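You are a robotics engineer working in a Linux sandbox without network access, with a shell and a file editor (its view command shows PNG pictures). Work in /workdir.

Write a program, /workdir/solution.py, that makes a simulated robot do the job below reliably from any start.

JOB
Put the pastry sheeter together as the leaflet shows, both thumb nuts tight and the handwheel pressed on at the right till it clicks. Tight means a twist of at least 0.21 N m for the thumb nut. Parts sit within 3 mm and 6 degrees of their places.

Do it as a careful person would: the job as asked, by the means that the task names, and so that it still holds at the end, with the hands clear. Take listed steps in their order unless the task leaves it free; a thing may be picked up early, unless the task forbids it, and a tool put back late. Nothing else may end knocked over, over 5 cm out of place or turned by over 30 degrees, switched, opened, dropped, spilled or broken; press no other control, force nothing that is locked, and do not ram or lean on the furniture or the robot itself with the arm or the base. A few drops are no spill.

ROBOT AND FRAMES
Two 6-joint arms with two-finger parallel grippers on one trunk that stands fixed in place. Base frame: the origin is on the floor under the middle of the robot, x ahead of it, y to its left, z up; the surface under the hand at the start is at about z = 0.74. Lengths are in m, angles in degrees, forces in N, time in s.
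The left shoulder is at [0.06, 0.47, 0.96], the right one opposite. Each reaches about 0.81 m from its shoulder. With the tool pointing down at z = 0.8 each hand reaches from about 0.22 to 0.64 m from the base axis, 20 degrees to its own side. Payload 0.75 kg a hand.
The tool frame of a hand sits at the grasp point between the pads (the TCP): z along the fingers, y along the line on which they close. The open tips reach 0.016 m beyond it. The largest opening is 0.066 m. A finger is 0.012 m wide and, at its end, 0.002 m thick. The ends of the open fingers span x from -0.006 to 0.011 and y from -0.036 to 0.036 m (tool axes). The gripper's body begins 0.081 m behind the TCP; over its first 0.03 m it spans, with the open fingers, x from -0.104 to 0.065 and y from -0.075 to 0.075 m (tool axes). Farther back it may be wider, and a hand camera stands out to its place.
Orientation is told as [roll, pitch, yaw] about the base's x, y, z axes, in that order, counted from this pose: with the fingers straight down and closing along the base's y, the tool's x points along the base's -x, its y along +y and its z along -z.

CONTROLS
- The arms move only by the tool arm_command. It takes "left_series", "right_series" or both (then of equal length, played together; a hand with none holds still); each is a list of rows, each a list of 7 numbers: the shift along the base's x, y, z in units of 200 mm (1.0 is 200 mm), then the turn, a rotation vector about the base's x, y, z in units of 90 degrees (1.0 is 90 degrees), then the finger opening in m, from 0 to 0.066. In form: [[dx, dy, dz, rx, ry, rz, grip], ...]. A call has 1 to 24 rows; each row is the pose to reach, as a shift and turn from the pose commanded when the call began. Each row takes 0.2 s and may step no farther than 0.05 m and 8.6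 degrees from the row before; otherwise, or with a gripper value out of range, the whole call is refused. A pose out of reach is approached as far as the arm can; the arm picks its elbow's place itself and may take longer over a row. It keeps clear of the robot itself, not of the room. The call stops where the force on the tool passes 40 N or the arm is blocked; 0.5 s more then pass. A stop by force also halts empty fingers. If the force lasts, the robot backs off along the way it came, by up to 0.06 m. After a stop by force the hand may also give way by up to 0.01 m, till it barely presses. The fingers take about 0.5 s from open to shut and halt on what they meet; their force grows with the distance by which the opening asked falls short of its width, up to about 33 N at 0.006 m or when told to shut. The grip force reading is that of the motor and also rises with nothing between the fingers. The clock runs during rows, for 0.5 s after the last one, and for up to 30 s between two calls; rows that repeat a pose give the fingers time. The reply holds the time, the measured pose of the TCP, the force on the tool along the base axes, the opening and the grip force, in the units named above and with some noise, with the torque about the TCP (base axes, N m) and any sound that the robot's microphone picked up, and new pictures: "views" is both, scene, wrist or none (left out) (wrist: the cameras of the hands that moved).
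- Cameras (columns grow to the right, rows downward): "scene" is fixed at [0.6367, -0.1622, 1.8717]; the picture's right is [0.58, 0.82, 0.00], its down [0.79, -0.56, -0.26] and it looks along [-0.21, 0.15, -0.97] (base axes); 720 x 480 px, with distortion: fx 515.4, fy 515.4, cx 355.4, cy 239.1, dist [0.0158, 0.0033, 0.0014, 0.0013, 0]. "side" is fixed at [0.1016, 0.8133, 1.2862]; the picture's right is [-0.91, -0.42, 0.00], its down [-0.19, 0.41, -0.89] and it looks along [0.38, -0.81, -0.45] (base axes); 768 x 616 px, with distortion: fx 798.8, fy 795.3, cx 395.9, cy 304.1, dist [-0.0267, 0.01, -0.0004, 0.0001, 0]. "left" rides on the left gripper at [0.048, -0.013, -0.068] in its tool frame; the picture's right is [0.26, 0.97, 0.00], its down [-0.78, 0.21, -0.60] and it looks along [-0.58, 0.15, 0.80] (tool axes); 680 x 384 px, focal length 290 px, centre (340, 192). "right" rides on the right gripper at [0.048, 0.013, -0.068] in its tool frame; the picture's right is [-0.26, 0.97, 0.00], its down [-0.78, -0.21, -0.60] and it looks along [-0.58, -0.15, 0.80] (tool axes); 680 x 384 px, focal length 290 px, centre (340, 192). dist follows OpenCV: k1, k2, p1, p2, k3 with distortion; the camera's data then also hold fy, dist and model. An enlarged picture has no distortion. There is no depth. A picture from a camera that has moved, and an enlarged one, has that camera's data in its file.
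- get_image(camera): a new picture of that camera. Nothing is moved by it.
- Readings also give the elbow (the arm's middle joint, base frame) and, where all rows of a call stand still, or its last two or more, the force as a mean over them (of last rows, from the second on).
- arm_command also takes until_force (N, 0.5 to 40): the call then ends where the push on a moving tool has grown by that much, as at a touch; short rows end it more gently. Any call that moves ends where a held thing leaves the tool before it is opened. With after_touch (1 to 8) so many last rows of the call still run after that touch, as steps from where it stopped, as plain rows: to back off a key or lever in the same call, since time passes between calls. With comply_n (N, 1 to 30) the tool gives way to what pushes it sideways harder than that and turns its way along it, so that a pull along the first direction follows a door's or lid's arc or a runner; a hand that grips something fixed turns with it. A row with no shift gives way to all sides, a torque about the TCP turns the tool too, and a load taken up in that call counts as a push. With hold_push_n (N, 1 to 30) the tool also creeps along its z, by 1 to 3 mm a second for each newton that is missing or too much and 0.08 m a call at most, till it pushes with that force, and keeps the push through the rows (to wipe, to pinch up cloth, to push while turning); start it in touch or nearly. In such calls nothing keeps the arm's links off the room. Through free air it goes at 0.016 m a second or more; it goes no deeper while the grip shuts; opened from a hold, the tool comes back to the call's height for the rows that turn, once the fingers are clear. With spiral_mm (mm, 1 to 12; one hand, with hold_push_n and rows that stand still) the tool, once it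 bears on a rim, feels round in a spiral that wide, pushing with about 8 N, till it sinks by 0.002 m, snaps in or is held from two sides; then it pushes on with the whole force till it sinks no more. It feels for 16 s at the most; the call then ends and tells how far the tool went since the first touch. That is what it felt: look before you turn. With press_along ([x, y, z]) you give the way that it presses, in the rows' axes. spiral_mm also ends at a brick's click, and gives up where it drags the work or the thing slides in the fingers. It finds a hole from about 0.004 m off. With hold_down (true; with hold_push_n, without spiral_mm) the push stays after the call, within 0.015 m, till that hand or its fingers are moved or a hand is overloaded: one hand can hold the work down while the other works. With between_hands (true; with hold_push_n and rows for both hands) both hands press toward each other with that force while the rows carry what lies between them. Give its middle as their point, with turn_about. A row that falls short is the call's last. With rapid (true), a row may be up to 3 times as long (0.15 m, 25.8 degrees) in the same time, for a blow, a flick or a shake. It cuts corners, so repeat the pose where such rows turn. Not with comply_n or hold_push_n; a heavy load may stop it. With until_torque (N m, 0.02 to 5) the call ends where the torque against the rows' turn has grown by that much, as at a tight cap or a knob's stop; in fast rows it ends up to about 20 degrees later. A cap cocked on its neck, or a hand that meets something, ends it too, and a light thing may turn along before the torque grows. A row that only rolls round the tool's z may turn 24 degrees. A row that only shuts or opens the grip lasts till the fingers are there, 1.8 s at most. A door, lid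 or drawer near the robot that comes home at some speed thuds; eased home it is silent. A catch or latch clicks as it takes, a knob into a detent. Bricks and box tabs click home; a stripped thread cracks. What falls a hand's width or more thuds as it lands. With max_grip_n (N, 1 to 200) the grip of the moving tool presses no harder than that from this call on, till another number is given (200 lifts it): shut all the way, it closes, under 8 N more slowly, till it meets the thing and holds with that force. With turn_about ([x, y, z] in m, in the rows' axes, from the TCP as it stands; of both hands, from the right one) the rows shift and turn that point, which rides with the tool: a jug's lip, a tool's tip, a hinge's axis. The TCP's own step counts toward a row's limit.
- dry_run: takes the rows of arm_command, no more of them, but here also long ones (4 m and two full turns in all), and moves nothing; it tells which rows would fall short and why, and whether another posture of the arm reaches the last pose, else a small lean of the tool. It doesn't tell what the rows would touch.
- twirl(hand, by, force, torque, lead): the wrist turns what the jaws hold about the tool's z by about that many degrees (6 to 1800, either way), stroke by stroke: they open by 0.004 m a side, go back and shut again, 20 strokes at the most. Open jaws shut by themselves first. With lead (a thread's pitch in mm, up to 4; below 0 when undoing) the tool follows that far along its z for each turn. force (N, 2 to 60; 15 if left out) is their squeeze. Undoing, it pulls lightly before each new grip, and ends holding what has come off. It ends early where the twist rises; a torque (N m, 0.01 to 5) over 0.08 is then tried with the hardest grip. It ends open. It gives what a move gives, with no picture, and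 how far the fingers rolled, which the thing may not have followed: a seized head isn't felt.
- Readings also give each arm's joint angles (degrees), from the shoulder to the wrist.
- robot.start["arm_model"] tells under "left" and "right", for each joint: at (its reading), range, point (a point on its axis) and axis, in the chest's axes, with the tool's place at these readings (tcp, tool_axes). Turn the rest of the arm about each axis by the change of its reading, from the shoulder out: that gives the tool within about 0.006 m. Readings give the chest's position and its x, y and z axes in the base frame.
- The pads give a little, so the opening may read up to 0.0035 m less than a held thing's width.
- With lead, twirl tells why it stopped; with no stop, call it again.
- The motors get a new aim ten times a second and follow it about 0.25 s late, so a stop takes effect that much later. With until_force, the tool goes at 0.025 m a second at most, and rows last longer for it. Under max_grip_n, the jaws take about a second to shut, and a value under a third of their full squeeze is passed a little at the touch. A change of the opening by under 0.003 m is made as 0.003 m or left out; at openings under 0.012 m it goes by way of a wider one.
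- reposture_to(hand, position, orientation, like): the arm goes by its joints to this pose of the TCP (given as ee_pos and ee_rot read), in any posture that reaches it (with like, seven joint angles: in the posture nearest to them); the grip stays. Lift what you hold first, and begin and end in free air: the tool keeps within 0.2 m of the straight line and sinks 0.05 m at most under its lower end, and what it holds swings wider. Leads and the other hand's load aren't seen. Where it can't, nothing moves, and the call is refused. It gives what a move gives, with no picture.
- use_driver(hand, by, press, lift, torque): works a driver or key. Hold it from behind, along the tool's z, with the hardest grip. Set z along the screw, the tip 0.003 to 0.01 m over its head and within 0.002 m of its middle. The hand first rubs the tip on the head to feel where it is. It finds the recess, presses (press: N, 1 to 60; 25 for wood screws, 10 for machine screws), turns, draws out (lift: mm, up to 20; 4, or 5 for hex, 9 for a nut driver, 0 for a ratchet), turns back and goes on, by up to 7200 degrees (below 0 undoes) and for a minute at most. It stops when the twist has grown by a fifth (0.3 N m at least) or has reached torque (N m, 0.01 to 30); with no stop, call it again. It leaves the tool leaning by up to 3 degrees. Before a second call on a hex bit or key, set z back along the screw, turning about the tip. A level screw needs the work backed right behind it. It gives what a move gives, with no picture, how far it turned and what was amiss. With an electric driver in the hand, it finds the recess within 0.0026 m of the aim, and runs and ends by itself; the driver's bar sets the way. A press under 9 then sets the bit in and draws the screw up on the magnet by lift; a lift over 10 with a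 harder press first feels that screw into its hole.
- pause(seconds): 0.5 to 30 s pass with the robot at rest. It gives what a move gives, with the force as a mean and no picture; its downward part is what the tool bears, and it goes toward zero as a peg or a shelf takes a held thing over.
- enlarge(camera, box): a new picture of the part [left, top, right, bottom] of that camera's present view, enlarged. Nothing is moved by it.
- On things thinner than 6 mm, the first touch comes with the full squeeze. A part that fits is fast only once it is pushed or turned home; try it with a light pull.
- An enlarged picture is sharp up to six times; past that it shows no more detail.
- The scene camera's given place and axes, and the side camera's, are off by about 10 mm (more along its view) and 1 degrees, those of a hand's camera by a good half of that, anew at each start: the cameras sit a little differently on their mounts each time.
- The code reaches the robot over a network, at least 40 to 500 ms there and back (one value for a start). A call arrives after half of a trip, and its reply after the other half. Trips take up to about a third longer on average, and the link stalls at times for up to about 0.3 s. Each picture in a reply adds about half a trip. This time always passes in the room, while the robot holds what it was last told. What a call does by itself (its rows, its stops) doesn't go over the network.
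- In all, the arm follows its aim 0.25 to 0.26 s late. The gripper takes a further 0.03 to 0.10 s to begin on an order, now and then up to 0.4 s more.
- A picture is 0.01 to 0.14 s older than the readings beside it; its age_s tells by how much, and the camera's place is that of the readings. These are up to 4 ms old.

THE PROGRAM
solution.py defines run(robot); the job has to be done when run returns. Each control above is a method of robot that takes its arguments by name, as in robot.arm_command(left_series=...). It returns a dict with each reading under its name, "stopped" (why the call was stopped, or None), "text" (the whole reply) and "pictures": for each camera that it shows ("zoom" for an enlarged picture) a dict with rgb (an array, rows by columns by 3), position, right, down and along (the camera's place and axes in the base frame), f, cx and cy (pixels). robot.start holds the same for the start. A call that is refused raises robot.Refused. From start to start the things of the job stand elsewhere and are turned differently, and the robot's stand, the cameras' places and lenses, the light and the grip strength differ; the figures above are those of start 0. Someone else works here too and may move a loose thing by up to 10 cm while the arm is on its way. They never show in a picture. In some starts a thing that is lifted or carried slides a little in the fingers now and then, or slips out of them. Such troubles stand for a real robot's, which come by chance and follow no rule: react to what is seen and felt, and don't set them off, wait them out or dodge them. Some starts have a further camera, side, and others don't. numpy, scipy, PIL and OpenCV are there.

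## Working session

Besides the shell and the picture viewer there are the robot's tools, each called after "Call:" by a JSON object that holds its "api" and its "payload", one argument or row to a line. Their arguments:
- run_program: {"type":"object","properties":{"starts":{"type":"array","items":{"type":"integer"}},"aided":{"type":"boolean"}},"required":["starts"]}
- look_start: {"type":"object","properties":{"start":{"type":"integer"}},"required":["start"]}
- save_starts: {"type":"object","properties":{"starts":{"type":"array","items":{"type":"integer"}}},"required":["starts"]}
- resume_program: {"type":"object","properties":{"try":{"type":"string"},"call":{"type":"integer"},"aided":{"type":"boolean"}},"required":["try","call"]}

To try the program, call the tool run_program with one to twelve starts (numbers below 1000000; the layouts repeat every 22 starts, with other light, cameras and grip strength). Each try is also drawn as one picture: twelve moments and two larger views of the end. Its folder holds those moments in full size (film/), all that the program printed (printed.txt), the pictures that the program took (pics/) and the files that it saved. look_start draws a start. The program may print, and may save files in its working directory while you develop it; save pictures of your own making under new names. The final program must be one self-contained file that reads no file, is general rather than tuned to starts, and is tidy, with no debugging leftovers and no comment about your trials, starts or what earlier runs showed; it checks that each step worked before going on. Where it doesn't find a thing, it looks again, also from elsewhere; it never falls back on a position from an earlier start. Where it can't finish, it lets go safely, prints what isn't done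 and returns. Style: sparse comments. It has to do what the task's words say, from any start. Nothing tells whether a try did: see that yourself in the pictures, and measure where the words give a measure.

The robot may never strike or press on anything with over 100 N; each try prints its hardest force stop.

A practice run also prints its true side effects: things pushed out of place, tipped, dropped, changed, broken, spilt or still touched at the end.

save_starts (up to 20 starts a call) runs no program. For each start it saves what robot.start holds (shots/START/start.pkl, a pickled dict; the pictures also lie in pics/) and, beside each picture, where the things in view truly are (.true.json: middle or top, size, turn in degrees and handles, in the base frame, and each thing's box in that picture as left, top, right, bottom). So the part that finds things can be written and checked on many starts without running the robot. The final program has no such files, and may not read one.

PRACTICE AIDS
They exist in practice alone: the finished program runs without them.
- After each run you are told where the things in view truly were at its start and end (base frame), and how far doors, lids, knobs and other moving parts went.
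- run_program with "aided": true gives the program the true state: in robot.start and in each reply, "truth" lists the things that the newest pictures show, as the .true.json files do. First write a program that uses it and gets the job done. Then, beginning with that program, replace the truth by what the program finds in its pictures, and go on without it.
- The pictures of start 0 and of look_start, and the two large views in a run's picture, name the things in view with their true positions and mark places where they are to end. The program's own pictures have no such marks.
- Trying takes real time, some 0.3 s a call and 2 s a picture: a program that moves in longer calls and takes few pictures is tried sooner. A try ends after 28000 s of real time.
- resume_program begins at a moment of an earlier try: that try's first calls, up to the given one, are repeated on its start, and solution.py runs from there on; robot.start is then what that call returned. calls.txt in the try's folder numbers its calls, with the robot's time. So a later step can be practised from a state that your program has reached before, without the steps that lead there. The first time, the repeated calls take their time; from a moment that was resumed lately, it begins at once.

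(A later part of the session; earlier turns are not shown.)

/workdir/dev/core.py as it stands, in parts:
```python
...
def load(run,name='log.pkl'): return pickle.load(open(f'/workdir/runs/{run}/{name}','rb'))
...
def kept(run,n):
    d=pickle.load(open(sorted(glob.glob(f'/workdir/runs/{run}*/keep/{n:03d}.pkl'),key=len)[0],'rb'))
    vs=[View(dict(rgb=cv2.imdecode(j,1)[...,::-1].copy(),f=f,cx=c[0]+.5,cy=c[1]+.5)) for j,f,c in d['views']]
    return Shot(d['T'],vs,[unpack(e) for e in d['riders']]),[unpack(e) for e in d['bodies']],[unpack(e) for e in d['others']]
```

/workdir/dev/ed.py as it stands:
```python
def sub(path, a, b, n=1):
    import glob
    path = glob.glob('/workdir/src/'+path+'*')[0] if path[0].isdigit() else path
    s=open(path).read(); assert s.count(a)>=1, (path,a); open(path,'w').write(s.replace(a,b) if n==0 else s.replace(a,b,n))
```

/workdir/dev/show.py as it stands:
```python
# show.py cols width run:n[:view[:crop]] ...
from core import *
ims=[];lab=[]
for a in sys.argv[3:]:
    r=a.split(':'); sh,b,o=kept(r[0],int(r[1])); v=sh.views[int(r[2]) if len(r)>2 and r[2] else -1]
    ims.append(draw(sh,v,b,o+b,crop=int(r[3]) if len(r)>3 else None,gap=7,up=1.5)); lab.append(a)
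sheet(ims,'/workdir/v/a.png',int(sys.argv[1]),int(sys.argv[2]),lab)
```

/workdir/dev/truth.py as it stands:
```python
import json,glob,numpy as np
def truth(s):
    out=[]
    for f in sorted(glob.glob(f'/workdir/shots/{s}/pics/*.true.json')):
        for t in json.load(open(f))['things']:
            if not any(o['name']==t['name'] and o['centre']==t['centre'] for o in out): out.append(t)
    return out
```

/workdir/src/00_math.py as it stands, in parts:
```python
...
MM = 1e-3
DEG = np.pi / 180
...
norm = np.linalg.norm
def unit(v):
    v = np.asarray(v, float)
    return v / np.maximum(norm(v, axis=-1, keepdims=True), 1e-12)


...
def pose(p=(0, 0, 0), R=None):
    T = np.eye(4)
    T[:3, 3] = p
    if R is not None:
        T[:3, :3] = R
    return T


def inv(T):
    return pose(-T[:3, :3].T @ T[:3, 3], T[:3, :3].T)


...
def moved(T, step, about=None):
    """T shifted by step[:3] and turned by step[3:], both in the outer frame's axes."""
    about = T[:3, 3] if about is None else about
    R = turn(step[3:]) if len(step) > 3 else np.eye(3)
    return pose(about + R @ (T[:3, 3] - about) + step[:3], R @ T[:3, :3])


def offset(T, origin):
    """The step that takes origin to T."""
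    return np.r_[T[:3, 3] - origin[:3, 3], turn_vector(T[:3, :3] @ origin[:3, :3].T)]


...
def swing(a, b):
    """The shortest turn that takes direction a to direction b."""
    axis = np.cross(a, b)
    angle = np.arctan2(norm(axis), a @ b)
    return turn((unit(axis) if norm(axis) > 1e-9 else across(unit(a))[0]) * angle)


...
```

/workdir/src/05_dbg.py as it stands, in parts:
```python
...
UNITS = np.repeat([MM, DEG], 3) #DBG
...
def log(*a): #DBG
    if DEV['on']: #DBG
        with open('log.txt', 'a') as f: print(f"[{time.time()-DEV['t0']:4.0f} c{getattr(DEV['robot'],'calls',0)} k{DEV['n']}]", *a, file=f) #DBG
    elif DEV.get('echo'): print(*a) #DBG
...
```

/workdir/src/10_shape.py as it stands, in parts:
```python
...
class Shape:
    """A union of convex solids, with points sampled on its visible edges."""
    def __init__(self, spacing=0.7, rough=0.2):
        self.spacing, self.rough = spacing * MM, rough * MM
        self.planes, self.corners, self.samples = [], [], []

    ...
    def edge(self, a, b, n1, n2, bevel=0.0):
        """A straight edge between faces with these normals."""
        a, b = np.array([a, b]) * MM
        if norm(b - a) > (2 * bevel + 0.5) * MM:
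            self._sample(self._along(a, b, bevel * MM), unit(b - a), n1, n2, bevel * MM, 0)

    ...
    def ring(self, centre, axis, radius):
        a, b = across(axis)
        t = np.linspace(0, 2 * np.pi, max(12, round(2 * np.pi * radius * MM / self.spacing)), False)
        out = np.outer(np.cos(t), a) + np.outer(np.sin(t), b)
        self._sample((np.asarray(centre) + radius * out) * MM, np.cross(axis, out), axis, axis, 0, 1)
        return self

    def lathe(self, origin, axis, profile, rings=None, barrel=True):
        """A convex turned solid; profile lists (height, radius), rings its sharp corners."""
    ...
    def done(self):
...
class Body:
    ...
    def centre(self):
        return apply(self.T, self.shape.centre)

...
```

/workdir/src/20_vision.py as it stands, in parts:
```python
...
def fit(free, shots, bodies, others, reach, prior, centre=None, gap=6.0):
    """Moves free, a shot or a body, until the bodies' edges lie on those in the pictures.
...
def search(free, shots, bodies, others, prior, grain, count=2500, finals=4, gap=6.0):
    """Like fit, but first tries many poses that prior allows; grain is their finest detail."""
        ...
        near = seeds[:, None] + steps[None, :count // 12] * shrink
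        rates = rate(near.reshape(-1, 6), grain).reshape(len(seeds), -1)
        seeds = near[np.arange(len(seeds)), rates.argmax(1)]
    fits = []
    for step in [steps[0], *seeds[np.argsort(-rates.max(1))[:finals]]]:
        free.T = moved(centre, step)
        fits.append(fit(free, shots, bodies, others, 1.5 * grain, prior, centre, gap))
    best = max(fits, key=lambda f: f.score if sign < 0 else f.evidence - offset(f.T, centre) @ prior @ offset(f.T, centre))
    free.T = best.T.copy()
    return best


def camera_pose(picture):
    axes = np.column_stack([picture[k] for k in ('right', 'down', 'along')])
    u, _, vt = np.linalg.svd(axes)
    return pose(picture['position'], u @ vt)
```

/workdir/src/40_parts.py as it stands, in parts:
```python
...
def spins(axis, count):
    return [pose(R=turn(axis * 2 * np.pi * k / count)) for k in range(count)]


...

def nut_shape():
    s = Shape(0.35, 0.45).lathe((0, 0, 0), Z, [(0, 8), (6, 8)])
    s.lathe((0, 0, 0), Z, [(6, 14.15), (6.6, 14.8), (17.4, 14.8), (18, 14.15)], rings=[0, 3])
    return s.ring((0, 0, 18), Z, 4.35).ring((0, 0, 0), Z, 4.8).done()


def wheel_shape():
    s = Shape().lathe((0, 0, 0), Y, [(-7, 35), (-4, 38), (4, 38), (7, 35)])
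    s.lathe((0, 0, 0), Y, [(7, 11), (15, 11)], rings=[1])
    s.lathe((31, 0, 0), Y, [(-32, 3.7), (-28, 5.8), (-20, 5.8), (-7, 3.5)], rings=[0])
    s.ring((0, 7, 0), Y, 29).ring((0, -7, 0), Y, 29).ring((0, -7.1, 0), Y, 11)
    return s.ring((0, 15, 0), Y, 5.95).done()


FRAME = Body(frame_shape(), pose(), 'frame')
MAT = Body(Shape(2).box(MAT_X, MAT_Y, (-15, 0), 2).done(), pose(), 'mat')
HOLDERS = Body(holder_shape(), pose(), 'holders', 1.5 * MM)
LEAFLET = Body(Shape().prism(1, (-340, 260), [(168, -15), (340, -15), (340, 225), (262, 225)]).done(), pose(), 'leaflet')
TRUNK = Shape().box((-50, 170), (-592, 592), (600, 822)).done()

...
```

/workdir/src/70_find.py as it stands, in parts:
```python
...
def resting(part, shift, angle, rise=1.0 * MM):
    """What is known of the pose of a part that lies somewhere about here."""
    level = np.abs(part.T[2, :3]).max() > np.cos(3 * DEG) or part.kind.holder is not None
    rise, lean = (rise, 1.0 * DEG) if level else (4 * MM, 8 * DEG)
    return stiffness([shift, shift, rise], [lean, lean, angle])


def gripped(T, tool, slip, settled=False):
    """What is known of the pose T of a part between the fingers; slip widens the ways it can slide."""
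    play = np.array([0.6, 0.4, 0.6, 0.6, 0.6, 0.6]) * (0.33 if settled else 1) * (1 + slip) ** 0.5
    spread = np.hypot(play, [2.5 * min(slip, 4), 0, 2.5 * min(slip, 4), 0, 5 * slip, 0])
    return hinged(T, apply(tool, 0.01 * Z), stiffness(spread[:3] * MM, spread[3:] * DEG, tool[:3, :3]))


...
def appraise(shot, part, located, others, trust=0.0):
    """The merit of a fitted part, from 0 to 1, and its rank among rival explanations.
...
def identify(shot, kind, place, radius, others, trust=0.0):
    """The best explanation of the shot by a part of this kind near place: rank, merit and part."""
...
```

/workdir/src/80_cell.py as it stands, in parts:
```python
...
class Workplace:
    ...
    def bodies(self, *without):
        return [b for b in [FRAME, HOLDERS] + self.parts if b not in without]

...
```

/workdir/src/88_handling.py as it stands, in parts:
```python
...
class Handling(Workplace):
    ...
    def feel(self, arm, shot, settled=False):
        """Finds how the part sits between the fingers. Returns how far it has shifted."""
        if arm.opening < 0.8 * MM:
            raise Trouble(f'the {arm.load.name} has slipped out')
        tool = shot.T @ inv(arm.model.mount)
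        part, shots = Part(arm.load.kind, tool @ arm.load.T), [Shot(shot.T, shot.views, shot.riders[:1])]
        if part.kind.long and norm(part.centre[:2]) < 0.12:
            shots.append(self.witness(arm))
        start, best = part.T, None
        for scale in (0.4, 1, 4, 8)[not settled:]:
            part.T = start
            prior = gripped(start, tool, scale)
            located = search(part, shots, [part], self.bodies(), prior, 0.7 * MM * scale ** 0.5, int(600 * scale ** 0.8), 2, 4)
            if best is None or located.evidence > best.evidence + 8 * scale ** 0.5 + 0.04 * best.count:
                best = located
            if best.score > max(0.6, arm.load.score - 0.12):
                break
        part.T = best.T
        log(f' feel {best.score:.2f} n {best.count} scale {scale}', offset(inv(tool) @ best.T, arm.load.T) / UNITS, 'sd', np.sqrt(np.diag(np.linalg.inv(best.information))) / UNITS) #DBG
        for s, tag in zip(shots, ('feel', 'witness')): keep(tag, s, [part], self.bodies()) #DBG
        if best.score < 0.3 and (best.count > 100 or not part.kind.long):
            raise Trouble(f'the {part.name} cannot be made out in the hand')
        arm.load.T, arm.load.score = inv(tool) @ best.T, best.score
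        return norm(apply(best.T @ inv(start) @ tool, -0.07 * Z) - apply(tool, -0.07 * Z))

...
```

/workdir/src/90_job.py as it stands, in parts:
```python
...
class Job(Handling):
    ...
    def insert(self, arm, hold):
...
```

```bash
cd /workdir && cat > /tmp/e5.py <<'EOF'
import sys; sys.path.insert(0,'dev')
from ed import sub
sub('10', "self.planes, self.corners, self.samples = [], [], []", "self.planes, self.corners, self.samples, self.fine = [], [], [], None")
s=open('src/40_parts.py').read()
a=s.index('def nut_shape'); b=s.index('def wheel_shape')
s=s[:a]+'''def nut_shape():
    def core(*fineness):
        return Shape(*fineness).lathe((0, 0, 0), Z, [(0, 9), (5, 9)]).ring((0, 0, 18), Z, 4.35).ring((0, 0, 0), Z, 5.35)

    s = core(0.35, 0.45).lathe((0, 0, 0), Z, [(5.8, 14.15), (6.5, 14.8), (17.2, 14.8), (18, 14.15)], rings=[0, 3])
    teeth = core(0.3, 0.15).lathe((0, 0, 0), Z, [(5.5, 13.2), (6.5, 14.2), (17, 14.2), (18, 13.2)], [], False)
    rim = np.array(spins(Z, 48))[:, :3, 0] * np.resize([15, 14.2], (48, 1))
    normals = unit(np.cross(rim - np.roll(rim, 1, 0), Z))
    for k, out in enumerate(normals):
        for z, face in ((5.5, -Z), (18, Z)):
            teeth.edge(*0.935 * rim[[k - 1, k]] + z * Z, face, unit(face + out))
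            teeth.edge(*rim[[k - 1, k]] + z * Z - face, out, unit(face + out))
        if k % 2 == 0:
            teeth.edge(rim[k] + 9 * Z, rim[k] + 14 * Z, out, normals[k + 1])
    s.fine = teeth.done()
    return s.done()


'''+s[b:]
open('src/40_parts.py','w').write(s)
sub('20', '''    free.T = best.T.copy()
    return best
''', '''    free.T = best.T.copy()
    detail = max(view.f / max(norm(shot.T[:3, 3] - free.T[:3, 3]), 0.02) for shot in shots for view in shot.views)
    return fit_teeth(free, shots, others, prior, centre) if sign > 0 and free.shape.fine and detail > 4000 else best


def fit_teeth(part, shots, others, prior, centre):
    """Refines the pose of a round part by its teeth, however they are turned about its z."""
    def refit(body):
        tied = pose(centre[:3, 3], swing(body.T[:3, 2], centre[:3, 2]) @ body.T[:3, :3])
        return fit(body, shots, [body], [b for b in others if b is not part], 1 * MM, prior, tied, 4)

    spin = np.r_[0, 0, 0, part.T[:3, 2] * DEG]
    prior = np.linalg.inv(np.linalg.inv(prior) + 25 * np.outer(spin, spin))
    body = max((Body(part.shape.fine, moved(part.T, 3 * k * spin)) for k in range(5)), key=lambda b: refit(b).evidence)
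    refit(body)
    best = refit(body)
    part.T = best.T = pose(best.T[:3, 3], swing(centre[:3, 2], best.T[:3, 2]) @ centre[:3, :3])
    return best
''')
sub('88', '''        for scale in (0.4, 1, 4, 8)[not settled:]:
            part.T = start
            prior = gripped(start, tool, scale)
            located = search(part, shots, [part], self.bodies(), prior, 0.7 * MM * scale ** 0.5, int(600 * scale ** 0.8), 2, 4)
            if best is None or located.evidence > best.evidence + 8 * scale ** 0.5 + 0.04 * best.count:
                best = located
            if best.score > max(0.6, arm.load.score - 0.12):
                break
''', '''        for slip, grain, count in ((0, 0.55, 300), (1, 0.7, 600), (4, 1.4, 1800), (8, 2, 3000)):
            part.T = start
            located = search(part, shots, [part], self.bodies(), gripped(start, tool, slip, settled), grain * MM, count, 2, 4)
            if best is None or located.evidence > best.evidence + 7 * slip ** 0.5 + 0.015 * best.count:
                best = located
            if slip and best.score > max(0.65, arm.load.score - 0.1):
                break
''')
sub('88', "scale {scale}'", "slip {slip}'")
EOF
python3 /tmp/e5.py; cd dev; cat > t_nut2.py <<'EOF'
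from core import *
import re
for f in sorted(glob.glob('/workdir/runs/0[23][0-9]_*/log.txt')):
    for l in open(f):
        if 'recheck thumb' in l:
            n=int(re.search(r' k(\d+)\]',l).group(1))+1; sh,(p,),o=kept(f.split('/')[-2],n); k=p.kind; rests=k.rests; out=[]; t=time.time()
            for r in rests:
                k.rests=[r]; rank,merit,q=identify(sh,k,p.centre,0.016,o,0.7); out.append(f'{rank:.2f}/{merit:.2f}'+(f' z{q.centre[2]/MM:.1f}' if q else ''))
            k.rests=rests; print(f.split('/')[-2],n,*out,f'{time.time()-t:.1f}s',sep='  ')
EOF
OMP_NUM_THREADS=1 python3 t_nut2.py
```

```text
022_start0  50  1.85/0.75 z9.0  0.50/0.20 z13.4  1.26/0.53 z14.2  0.7s
022_start12  50  1.79/0.73 z8.8  0.40/0.17 z14.1  1.22/0.50 z13.9  0.7s
025_start19  48  1.92/0.76 z8.1  0.59/0.24 z13.5  1.23/0.50 z13.4  0.8s
025_start9  41  1.54/0.60 z8.9  0.36/0.15 z13.6  0.43/0.17 z8.7  0.9s
025_start9  50  1.75/0.70 z8.8  0.41/0.17 z12.6  1.18/0.48 z13.8  0.8s
028_start26  150  2.12/0.89 z8.4  0.35/0.15 z15.2  1.39/0.58 z13.6  0.7s
028_start28  152  1.67/0.67 z9.7  0.47/0.20 z14.3  0.49/0.20 z8.7  0.8s
028_start28  171  2.03/0.87 z8.7  0.43/0.18 z16.4  1.30/0.55 z13.9  0.9s
030_start42  249  1.96/0.83 z8.4  0.50/0.21 z-0.0  1.24/0.52 z13.5  0.7s
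030_start42  261  1.88/0.80 z8.8  0.35/0.15 z17.5  1.31/0.55 z13.7  0.6s
030_start52  191  1.77/0.69 z8.9  0.36/0.15 z12.4  0.59/0.24 z10.7  0.8s
030_start52  195  0.00/0.00  0.47/0.20 z13.4  1.96/0.83 z8.7  0.6s
030_start52  196  0.00/0.00  0.43/0.17 z12.7  1.71/0.69 z9.0  0.8s
030_start52  197  0.00/0.00  0.41/0.18 z14.9  1.96/0.84 z8.8  0.6s
030_start52  198  0.00/0.00  0.47/0.18 z12.6  1.72/0.69 z8.9  0.9s
030_start52  199  0.00/0.00  0.44/0.19 z15.0  1.95/0.83 z8.3  0.7s
030_start52  200  1.36/0.66 z8.8  0.46/0.20 z14.1  1.70/0.74 z8.6  0.5s
030_start52  201  0.55/0.22 z9.9  0.47/0.19 z10.9  1.67/0.68 z9.0  0.9s
030_start52  202  0.00/0.00  0.44/0.19 z14.3  1.93/0.82 z8.6  0.7s
030_start52  203  1.85/0.73 z9.2  0.49/0.21 z12.7  0.57/0.23 z9.7  1.3s
030_start52  219  0.00/0.00  0.48/0.20 z13.5  1.69/0.71 z8.9  0.7s
030_start52  220  0.00/0.00  0.46/0.19 z15.7  1.99/0.81 z8.5  0.7s
030_start52  223  0.42/0.17 z12.0  1.83/0.77 z14.5  0.29/0.12 z11.7  0.7s
030_start52  224  0.45/0.18 z8.9  1.71/0.73 z14.4  0.27/0.12 z10.9  0.6s
030_start52  228  0.00/0.00  0.56/0.24 z11.8  1.73/0.72 z9.0  0.7s
030_start52  229  0.00/0.00  0.42/0.17 z15.1  1.99/0.84 z8.4  0.7s
030_start52  232  0.34/0.14 z9.5  1.64/0.70 z14.5  0.39/0.16 z11.3  0.6s
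```

```bash
cd /workdir/dev; python3 show.py 3 500 030_start42:80:0 030_start42:83:1 030_start42:79:0
```

```text
(no output)
```

View /workdir/v/a.png

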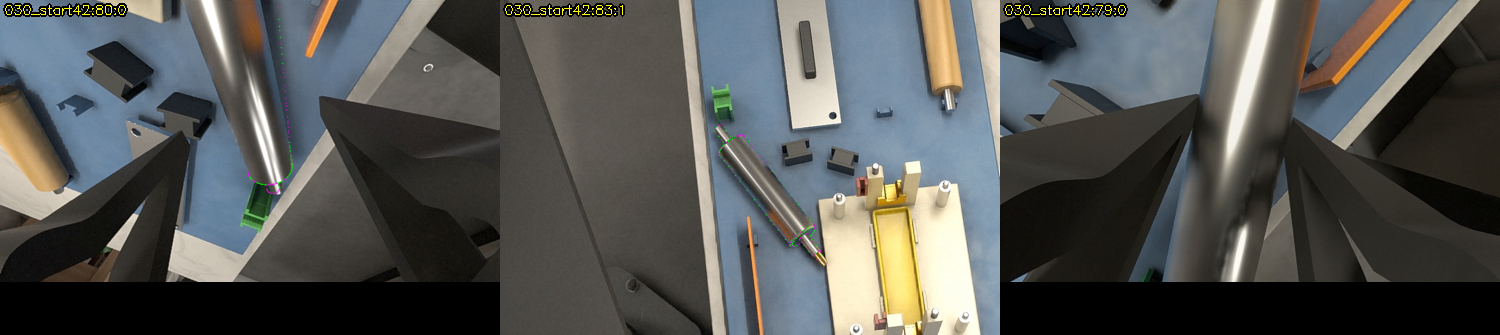

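```bash
cd /workdir && sed -n 140,162p src/10_shape.py && cat > /tmp/e6.py <<'EOF'
import sys; sys.path.insert(0,'dev')
from ed import sub
sub('10', '''        side = unit(np.cross(barrels[:, 3:6], eye - barrels[:, :3])) * barrels[:, 12:13]
        rest = [rings[:, :3], barrels[:, :3] + side, barrels[:, :3] - side]
''', '''        side, r = np.cross(barrels[:, 3:6], eye - barrels[:, :3]), barrels[:, 12:13]
        sine = r / np.maximum(norm(side, axis=1, keepdims=True), r)
        chord = barrels[:, :3] + r * sine * np.cross(unit(side), barrels[:, 3:6])
        side = r * np.sqrt(1 - sine ** 2) * unit(side)
        rest = [rings[:, :3], chord + side, chord - side]
''')
sub('88', '''        others = self.bodies(part)
        located = search(part, [shot], [part], others, resting(part, 3 * MM, 3 * DEG, 2 * MM), 0.8 * MM, 800, 2, 4)
        merit, rank = appraise(shot, part, located, others, 0.75)
''', '''        others = self.bodies(part)
        located = search(part, [shot], [part], others, resting(part, 3 * MM, 3 * DEG, 2 * MM), 0.8 * MM, 800, 2, 4)
        if located.score < 0.65 and kind.long:
            located = search(part, [shot], [part], others, resting(part, 10 * MM, 6 * DEG, 2 * MM), 1.2 * MM, 3000, 4, 4)
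        merit, rank = appraise(shot, part, located, others, 0.75)
''')
EOF
python3 /tmp/e6.py; cd dev; cat > t_rol.py <<'EOF'
from core import *
import re
for f in sorted(glob.glob('/workdir/runs/030_*/log.txt')+glob.glob('/workdir/runs/028_start[23]8/log.txt')):
    for l in open(f):
        if re.search('(recheck|examine|inspect).*(roller|wheel)',l):
            n=int(re.search(r' k(\d+)\]',l).group(1))+('examine' not in l); sh,(p,),o=kept(f.split('/')[-2],n); T=p.T.copy()
            g=search(p, [sh], [p], o, resting(p, 3 * MM, 3 * DEG, 2 * MM), 0.8 * MM, 800, 2, 4); s=g.score
            if s<0.65: g=search(p, [sh], [p], o, resting(p, 10 * MM, 6 * DEG, 2 * MM), 1.2 * MM, 3000, 4, 4)
            print(f.split('/')[-2][-2:],n,' '.join(l.split(']')[1].split()[:4]),f'-> {s:.2f} {g.score:.2f} n {g.count}',(offset(p.T,T)/UNITS).round(1))
EOF
OMP_NUM_THREADS=1 python3 t_rol.py | grep -v "inspect handwheel"
```

```text
        rest = [rings[:, :3], barrels[:, :3] + side, barrels[:, :3] - side]
        return (np.vstack([seen[front]] + rest),
                np.vstack([t[front], rings[:, 3:6], barrels[:, 3:6], barrels[:, 3:6]]),
                np.vstack([P[front]] + rest))


class Body:
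    def __init__(self, shape, T, name='', margin=0.7 * MM):
        self.shape, self.T, self.name, self.margin = shape, T, name, margin
        self.relief = None

    @property
    def centre(self):
        return apply(self.T, self.shape.centre)

    def hides(self, eye, P, margin=None):
        back = inv(self.T)
        return self.shape.hides(apply(back, eye), apply(back, P), self.margin if margin is None else margin)

    def distance(self, P):
        return self.shape.distance(apply(inv(self.T), P))


28 64 recheck steel roller 0.78 -> 0.76 0.76 n 243 [-0.8  0.9  1.   0.3 -0.   0.4]
28 72 inspect steel roller 0.77 -> 0.75 0.75 n 215 [ 0.1 -0.8 -0.8 -0.2  0.   0.1]
28 88 recheck wooden roller 0.88 -> 0.87 0.87 n 285 [-0.3  0.1  0.3  0.2 -0.   0.2]
28 98 inspect wooden roller 0.88 -> 0.84 0.84 n 272 [-0.   0.1 -0.  -0.2  0.  -0.1]
28 100 inspect wooden roller 0.83 -> 0.85 0.85 n 330 [ 0.  -0.1 -0.1 -0.1 -0.   0.1]
28 181 recheck handwheel 0.79 0.79 -> 0.79 0.79 n 518 [ 0.   0.   0.2 -0.   0.9  0. ]
38 64 recheck steel roller 0.84 -> 0.81 0.81 n 282 [-0.1 -0.6 -0.6 -0.1  0.   0.1]
38 73 inspect steel roller 0.79 -> 0.79 0.79 n 238 [-0.2  0.3  0.1 -0.1  0.   0.1]
38 75 inspect steel roller 0.78 -> 0.73 0.73 n 453 [-0.2  0.1  0.2 -0.3  0.  -0.4]
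38 93 recheck wooden roller 0.91 -> 0.91 0.91 n 286 [-0.1  0.7 -1.1  0.3 -0.  -0.1]
38 102 inspect wooden roller 0.89 -> 0.89 0.89 n 273 [-0.2  0.8 -1.2  0.2 -0.  -0.1]
38 104 inspect wooden roller 0.86 -> 0.82 0.82 n 416 [-0.1 -0.1 -0.1  0.2  0.   0.3]
42 73 recheck steel roller 0.74 -> 0.73 0.73 n 387 [ 0.1  0.  -0.1  0.1 -0.   0. ]
42 77 recheck steel roller 0.77 -> 0.81 0.81 n 319 [ 0.4  0.4 -0.9  0.2 -0.   0.1]
42 80 recheck steel roller 0.43 -> 0.67 0.67 n 252 [4.6 0.8 1.2 0.  0.  4.8]
42 83 examine scene [-162. 154. -> 0.55 0.55 n 253 [ 0.1  0.4 -1.4 -0.1 -0.1 -0. ]
42 84 recheck steel roller 0.64 -> 0.69 0.69 n 257 [-0.6  1.8 -0.9 -0.4 -0.2  0. ]
42 95 inspect steel roller 0.78 -> 0.81 0.81 n 248 [ 0.1  0.5 -0.7  0.1  0.  -0. ]
42 97 inspect steel roller 0.81 -> 0.82 0.82 n 246 [ 0.1 -0.  -0.1  0.1  0.  -0.1]
42 110 recheck wooden roller 0.90 -> 0.92 0.92 n 251 [ 0.7  1.3 -1.1  0.2 -0.   0.1]
42 113 recheck wooden roller 0.88 -> 0.95 0.95 n 201 [ 4.7  0.5 -0.1 -0.1 -0.   3.9]
42 121 inspect wooden roller 0.86 -> 0.92 0.92 n 253 [ 0.7  2.1 -1.7  0.7 -0.   0.3]
42 123 inspect wooden roller 0.87 -> 0.86 0.86 n 418 [-0.1  0.   0.   0.  -0.   0.1]
42 278 recheck handwheel 0.78 0.78 -> 0.79 0.79 n 570 [-0.4  0.  -0.   0.   1.4  0.1]
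52 93 recheck steel roller 0.72 -> 0.78 0.78 n 223 [-0.2 -0.2  0.1  0.2  0.   0.1]
52 104 inspect steel roller 0.71 -> 0.74 0.74 n 191 [ 0.6 -1.7 -0.6  0.3 -0.  -0. ]
52 120 recheck wooden roller 0.79 -> 0.82 0.82 n 300 [ 0.2  0.4 -1.   0.3 -0.   0.1]
52 128 inspect wooden roller 0.75 -> 0.76 0.76 n 264 [ 0.5  0.4 -1.   0.4 -0.   0.1]
52 130 inspect wooden roller 0.82 -> 0.91 0.91 n 348 [0.  0.2 0.1 0.1 0.  0. ]
52 242 recheck handwheel 0.85 0.85 -> 0.85 0.85 n 514 [ 0.  -0.   0.2 -0.   0.8  0. ]
```

```bash
cd /workdir && ls && wc -l src/*.py
```

```text
__pycache__
dev
pics
runs
sheet.py
shots
solution.py
src
src_bak_ctx_0118
start0
v
    93 src/00_math.py
    27 src/05_dbg.py
   165 src/10_shape.py
   261 src/20_vision.py
   134 src/30_kin.py
    61 src/35_hand.py
   286 src/40_parts.py
    55 src/50_terrain.py
   366 src/60_arm.py
   238 src/70_find.py
   154 src/80_cell.py
   248 src/85_plan.py
   199 src/88_handling.py
   265 src/90_job.py
  2552 total
```

```bash
cd /workdir && cat src/90_job.py
```

```text
# ---------------------------------------------------------------- the job

PITCH = 1.25 * MM
TIGHT = 0.24
PATIENCE = 8


class Fitting:
    """A held part on its way into its seat; heights are distances still to go."""

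    def __init__(self, arm, hold):
        self.arm, self.hold, self.seat = arm, hold, hold.seat

    def tool(self, height, lean=0.0):
        return pose(self.seat.lean * lean - self.seat.way * height) @ self.hold.T @ inv(self.arm.load.T)

    def height(self):
        ends = self.seat.kind.ends
        return ((apply(self.hold.T, ends) - apply(self.arm.tool @ self.arm.load.T, ends)) @ self.seat.way).max()

    def error(self): #DBG
        return offset(self.arm.tool @ self.arm.load.T, self.hold.T) / UNITS #DBG

    def poise(self, height, lean):
        """Stops short of a gate, with the arm's heading right; the other joints move on the way in."""
        for _ in range(3):
            path = self.arm.trace([self.tool(height, lean)])
            self.arm.follow(path, 0.011)
            log('  above', self.error()) #DBG
            if abs(self.arm.q[0] - path[-1][0]) < 0.07 * DEG:
                break


class Job(Handling):

    def align(self, arm, seat, thorough=False):
        """Measures the sheeter and the held part in one shot, or the sheeter from aside if it is hidden."""
        shot = arm.shoot(np.vstack([arm.load_box(), arm.load_box() + seat.way * 0.03]))
        if arm.sight(shot, [FRAME], self.bodies()) < 150 and thorough and self.peek(arm, shot):
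            shot = arm.shoot(arm.load_box())
        self.feel_steady(arm, shot)

    def peek(self, arm, shot):
        """Steps aside to where the load hides least of the sheeter, sights that and comes back."""
        here, terrain, vantages = arm.tool, self.terrain(), []
        for step in itertools.product((-0.06, 0, 0.06), (-0.08, 0, 0.08), [0.025]):
            T = moved(here, np.array(step))
            if arm.postures(T[None])[1][0] < 4 and terrain.clearance(arm.outline(moved(T, -0.02 * Z), arm.opening)) == 4:
                aside = Shot(T @ arm.model.mount, shot.views[:1], shot.riders)
                vantages.append((len(aside.visible(shot.views[0], FRAME, self.bodies())[0]), T))
        if vantages:
            arm.line(moved(here, 0.012 * Z), max(vantages, key=lambda v: v[0])[1], pace=0.02)
            arm.sight(arm.shoot(FRAME.shape.vertices), [FRAME], self.bodies())
            arm.line(moved(here, 0.012 * Z), pace=0.02)
        return bool(vantages)

    def enter(self, fitting, gate):
        """Tries the part against the guides, lightly, until it slips in between them."""
        arm, seat = fitting.arm, fitting.seat
        inside = max(gate - 7 * MM, fitting.hold.release - 3 * MM)
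        fresh = fitting.height() < gate + 0.05
        for attempt in range(6):
            fitting.poise(gate + 6 * MM + 5 * norm(seat.lean), -2)
            if not fresh:
                self.align(arm, seat)
                if norm(np.cross(offset(fitting.tool(0, -2), arm.tool)[:3], seat.way)) > 1.2 * MM:
                    fitting.poise(gate + 6 * MM + 5 * norm(seat.lean), -2)
            ramp = [fitting.tool(gate + 5 * MM, -2), fitting.tool(gate + 1.5 * MM, 1.2)] if seat.lean.any() else []
            arm.line(*ramp, fitting.tool(inside, 0.8), pace=0.004, free=False)
            log('  peck ', fitting.error()) #DBG
            if seat.kind.long:
                self.feel(arm, arm.shoot(arm.load_box()), True)
            if fitting.height() < gate - 2.5 * MM:
                return
            if norm(offset(fitting.tool(0), fitting.hold.tool)[3:]) > 8 * DEG:
                raise Trouble(f'the {seat.label} has turned in the fingers')
            arm.line(moved(arm.tool, -0.008 * seat.way), fitting.tool(gate + 0.012 + 5 * norm(seat.lean), -2))
            fresh = attempt % 3 != 1
        raise Trouble(f'the {seat.label} does not enter')

    def slide_in(self, fitting):
        arm, seat = fitting.arm, fitting.seat
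        for gate in seat.gates:
            self.enter(fitting, gate)
        if seat.label in STOP_AT: raise Halt() #DBG
        depth = max(fitting.hold.release, seat.short)
        for push in (0, 5, 12, 20):
            arm.line(fitting.tool(fitting.hold.release - push * MM), pace=0.004 if seat.short else 0.008, free=False)
            log('  down ', push, fitting.error()) #DBG
            if fitting.height() < depth + 2 * MM:
                return
        if fitting.height() > min(depth + 6 * MM, seat.gates[-1] - 3 * MM):
            raise Trouble(f'the {seat.label} sticks on the way in')

    def insert(self, arm, hold):
        seat, fitting = hold.seat, Fitting(arm, hold)
        clear = seat.gates[0] + 0.014
        arm.hover(fitting.tool(clear), self.terrain())
        self.align(arm, seat, True)
        arm.heard.clear()
        seat.failures.append((arm, hold.tool))
        try:
            self.slide_in(fitting)
        except Trouble:
            arm.line(moved(arm.tool, -seat.way * max(clear - fitting.height(), 0.005)), free=False)
            raise
        part = self.let_go(arm, hold.opening)
        part.seat = seat
        self.inspect(arm, part, not seat.short or arm.clicked and not seat.way[2])

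    def measure(self, shots, part, home):
        """Fits a part that was left at its seat. Returns the score, whether it sits right, and whether that is sure."""
        seat, others, best = part.seat, self.bodies(part), None
        gap = np.clip(seat.distance(part.T), 0, 0 if home else seat.gates[-1])
        expected = moved(seat.nearest(part.T), -seat.way * gap)
        for scale in (1, 3):
            part.T = expected
            prior = stiffness((1 + 2 * np.abs(seat.way)) * MM * scale, (2 + 10 * seat.axle) * DEG * scale)
            located = search(part, shots, [part], others, prior, 0.7 * MM * scale ** 0.5, 600 * scale, 2, 4)
            if best is None or located.score > best.score + 0.05:
                best = located
            if best.score > 0.65:
                break
        part.T = best.T
        seated = seat.nearest(part.T)
        gap = np.clip(seat.distance(part.T), 0, 0 if home else seat.gates[-1] - 5.5 * MM)
        shift = norm(part.centre - apply(seated, part.shape.centre) + seat.way * gap)
        slant, spread = norm(offset(part.T, seated)[3:]), np.sqrt(np.trace(np.linalg.inv(best.information)[:3, :3]))
        log(f' inspect {seat.label} {best.score:.2f} n {best.count}', offset(part.T, seated) / UNITS, 'sd', np.sqrt(np.diag(np.linalg.inv(best.information))) / UNITS) #DBG
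        keep('inspect', shots[-1], [part], others) #DBG
        upright = slant < (3.5 if not seat.short else 5.5 if home else 10) * DEG
        return best.score, best.score > 0.45 and shift < 2.4 * MM and upright, shift + 2 * spread < 3 * MM

    def inspect(self, arm, part, home):
        """Makes sure that a part is at home in its seat, or else that it is well on its way."""
        seat, shots = part.seat, []

        def rating(camera):
            sights = [unit(part.centre - T[:3, 3]) for T in [camera] + [s.T for s in shots]]
            aside = Shot(camera, shots[0].views[:1], shots[0].riders)
            seen = len(aside.visible(aside.views[0], part, self.bodies(), 2)[0])
            return np.log(seen + 1) + 2 * norm(np.cross(sights[0], seat.way)) + norm(np.cross(sights[0], sights[1:]), axis=1).min()

        while arm:
            shots.append(arm.shoot(apply(seat.nearest(part.T), part.shape.vertices)))
            arm.sight(shots[-1], [FRAME], self.bodies())
            score, right, sure = self.measure(shots, part, home)
            if right and (sure or len(shots) > 1) or len(shots) > 2:
                break
            arm = self.look_at(part.centre, rating=rating)
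        if not right:
            part.seat = None
            if score < 0.45:
                self.parts.remove(part)
            raise Trouble(f'the {seat.label} does not sit right')
        seat.done = home

    def twist(self, arm, tools, axis):
        """The twist that a nut holds out in a slow stroke, less the friction of the arm's joints."""
        arm.set_grip(0.04)
        arm.line(*tools[::-1], pace=0.02)
        readings = []
        for k in range(1, 13):
            arm.line(moved(tools[0], np.r_[0, 0, 0, -4 * k * DEG * Z], axis), free=False)
            readings.append(arm.wrench(axis)[1][2])
            if k == 3:
                arm.set_grip(0)
        arm.set_grip(0.04)
        log('  twists', np.array(readings)) #DBG
        return np.mean(sorted(readings)[-2:]) - np.mean(readings[:3])

    def screw(self, nut):
        """Turns a nut down its stud until the pads slip on it."""
        seat = nut.seat
        arm, tools = widest_stroke(self, nut, seat)
        axis, height = seat.T[:3, 3], np.clip(seat.distance(nut.T), 0, seat.short + 1 * MM)
        gain, twists = PITCH * (len(tools) - 1) / 48, []
        self.take_turn(arm)
        arm.go(backed_off(moved(tools[-1], height * Z)), self.terrain(), 0.04)
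        arm.sight(arm.shoot(), [FRAME], self.bodies())
        arm.reach(moved(tools[-1], height * Z), 2 * MM)
        while height > -1.5 * MM and not (len(twists) > 5 and min(twists[-2:]) > np.median(twists) + 0.1):
            height -= gain
            poses, path = pose(max(height, 0) * Z) @ tools, [arm.q]
            for T in poses[::-1]:
                path.insert(0, arm.readings(T, path[0]))
            arm.stroke(path[:-1], 0.04)
            if not arm.spans(28.5 * MM):
                break
            nut.T = moved(seat.T, max(height, 0) * Z)
            twists.append(arm.wrench(axis)[1][2])
        log(f'  strokes {len(twists)} h {height/MM:.1f} op {arm.opening/MM:.1f}', np.array(twists)) #DBG
        twist = self.twist(arm, poses, axis)
        arm.line(backed_off(arm.tool))
        self.inspect(arm, nut, twist > TIGHT)
        if not seat.done:
            raise Trouble(f'the {seat.label} holds only {twist:.2f} N m')
        print(f'The {seat.label} holds {twist:.2f} N m.')

    def press_home(self, wheel):
        """Presses on the middle of the wheel, harder step by step, until it clicks."""
        arm, T = pressing_pose(self, wheel)
        self.take_turn(arm)
        arm.go(moved(T, -0.045 * Y), self.terrain(), 0)
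        arm.sight(arm.shoot(), [FRAME], self.bodies())
        arm.reach(moved(T, -6 * MM * Y), 2 * MM)
        arm.heard.clear()
        try:
            for force in range(2, 36, 3):
                arm.press(moved(T, Y * max(offset(arm.tool, T)[1], 0)), force * Y)
                if arm.clicked or norm(offset(arm.tool, T)[:3:2]) > 7 * MM:
                    break
        finally:
            arm.line(arm.tool, moved(T, -0.045 * Y), free=False, grip=0)
        self.inspect(arm, wheel, arm.clicked)
        if not wheel.seat.done:
            raise Trouble('the handwheel has not clicked')
        print('The handwheel has clicked.')

    def advance(self, seat):
        """Takes the next step towards filling a seat."""
        for part in self.parts:
            if part.seat is seat and seat.short:
                return self.screw(part) if seat.way[2] else self.press_home(part)
            if part.seat is seat:
                return self.inspect(self.look_at(part.centre), part, True)
        arm = next((a for a in self.arms if a.load), None) or self.fetch(seat)
        move = plan(self, arm.load, seat, arm) if arm.load.kind is seat.kind else None
        return self.insert(arm, move.end) if move and move.end.seat else self.set_down(arm, move)

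    def fill(self, seat):
        troubles, upset = [], False
        for _ in range(20):
            log('==', seat.label) #DBG
            try:
                if upset:
                    upset = False
                    self.recover()
                upset = True
                self.advance(seat)
                upset = False
            except Trouble as trouble:
                log('TROUBLE', trouble) #DBG
                troubles.append(trouble)
            checkpoint(self) #DBG
            if seat.done:
                return
            if len(troubles) > PATIENCE:
                raise troubles[-1]
        raise Trouble(f'the {seat.label} gets no nearer to its place')


def run(robot):
    job = Job(robot)
    try:
        job.set_up()
        job.find(*job.kinds.values())
        checkpoint(job) #DBG
        for seat in job.seats:
            job.fill(seat)
    except (Trouble, robot.Refused) as trouble:
        print(f'Giving up: {trouble}.')
    job.stand_back()
    undone = [seat.label for seat in job.seats if not seat.done]
    print(f'Not done: {", ".join(undone)}.' if undone else 'The sheeter is put together.')
```

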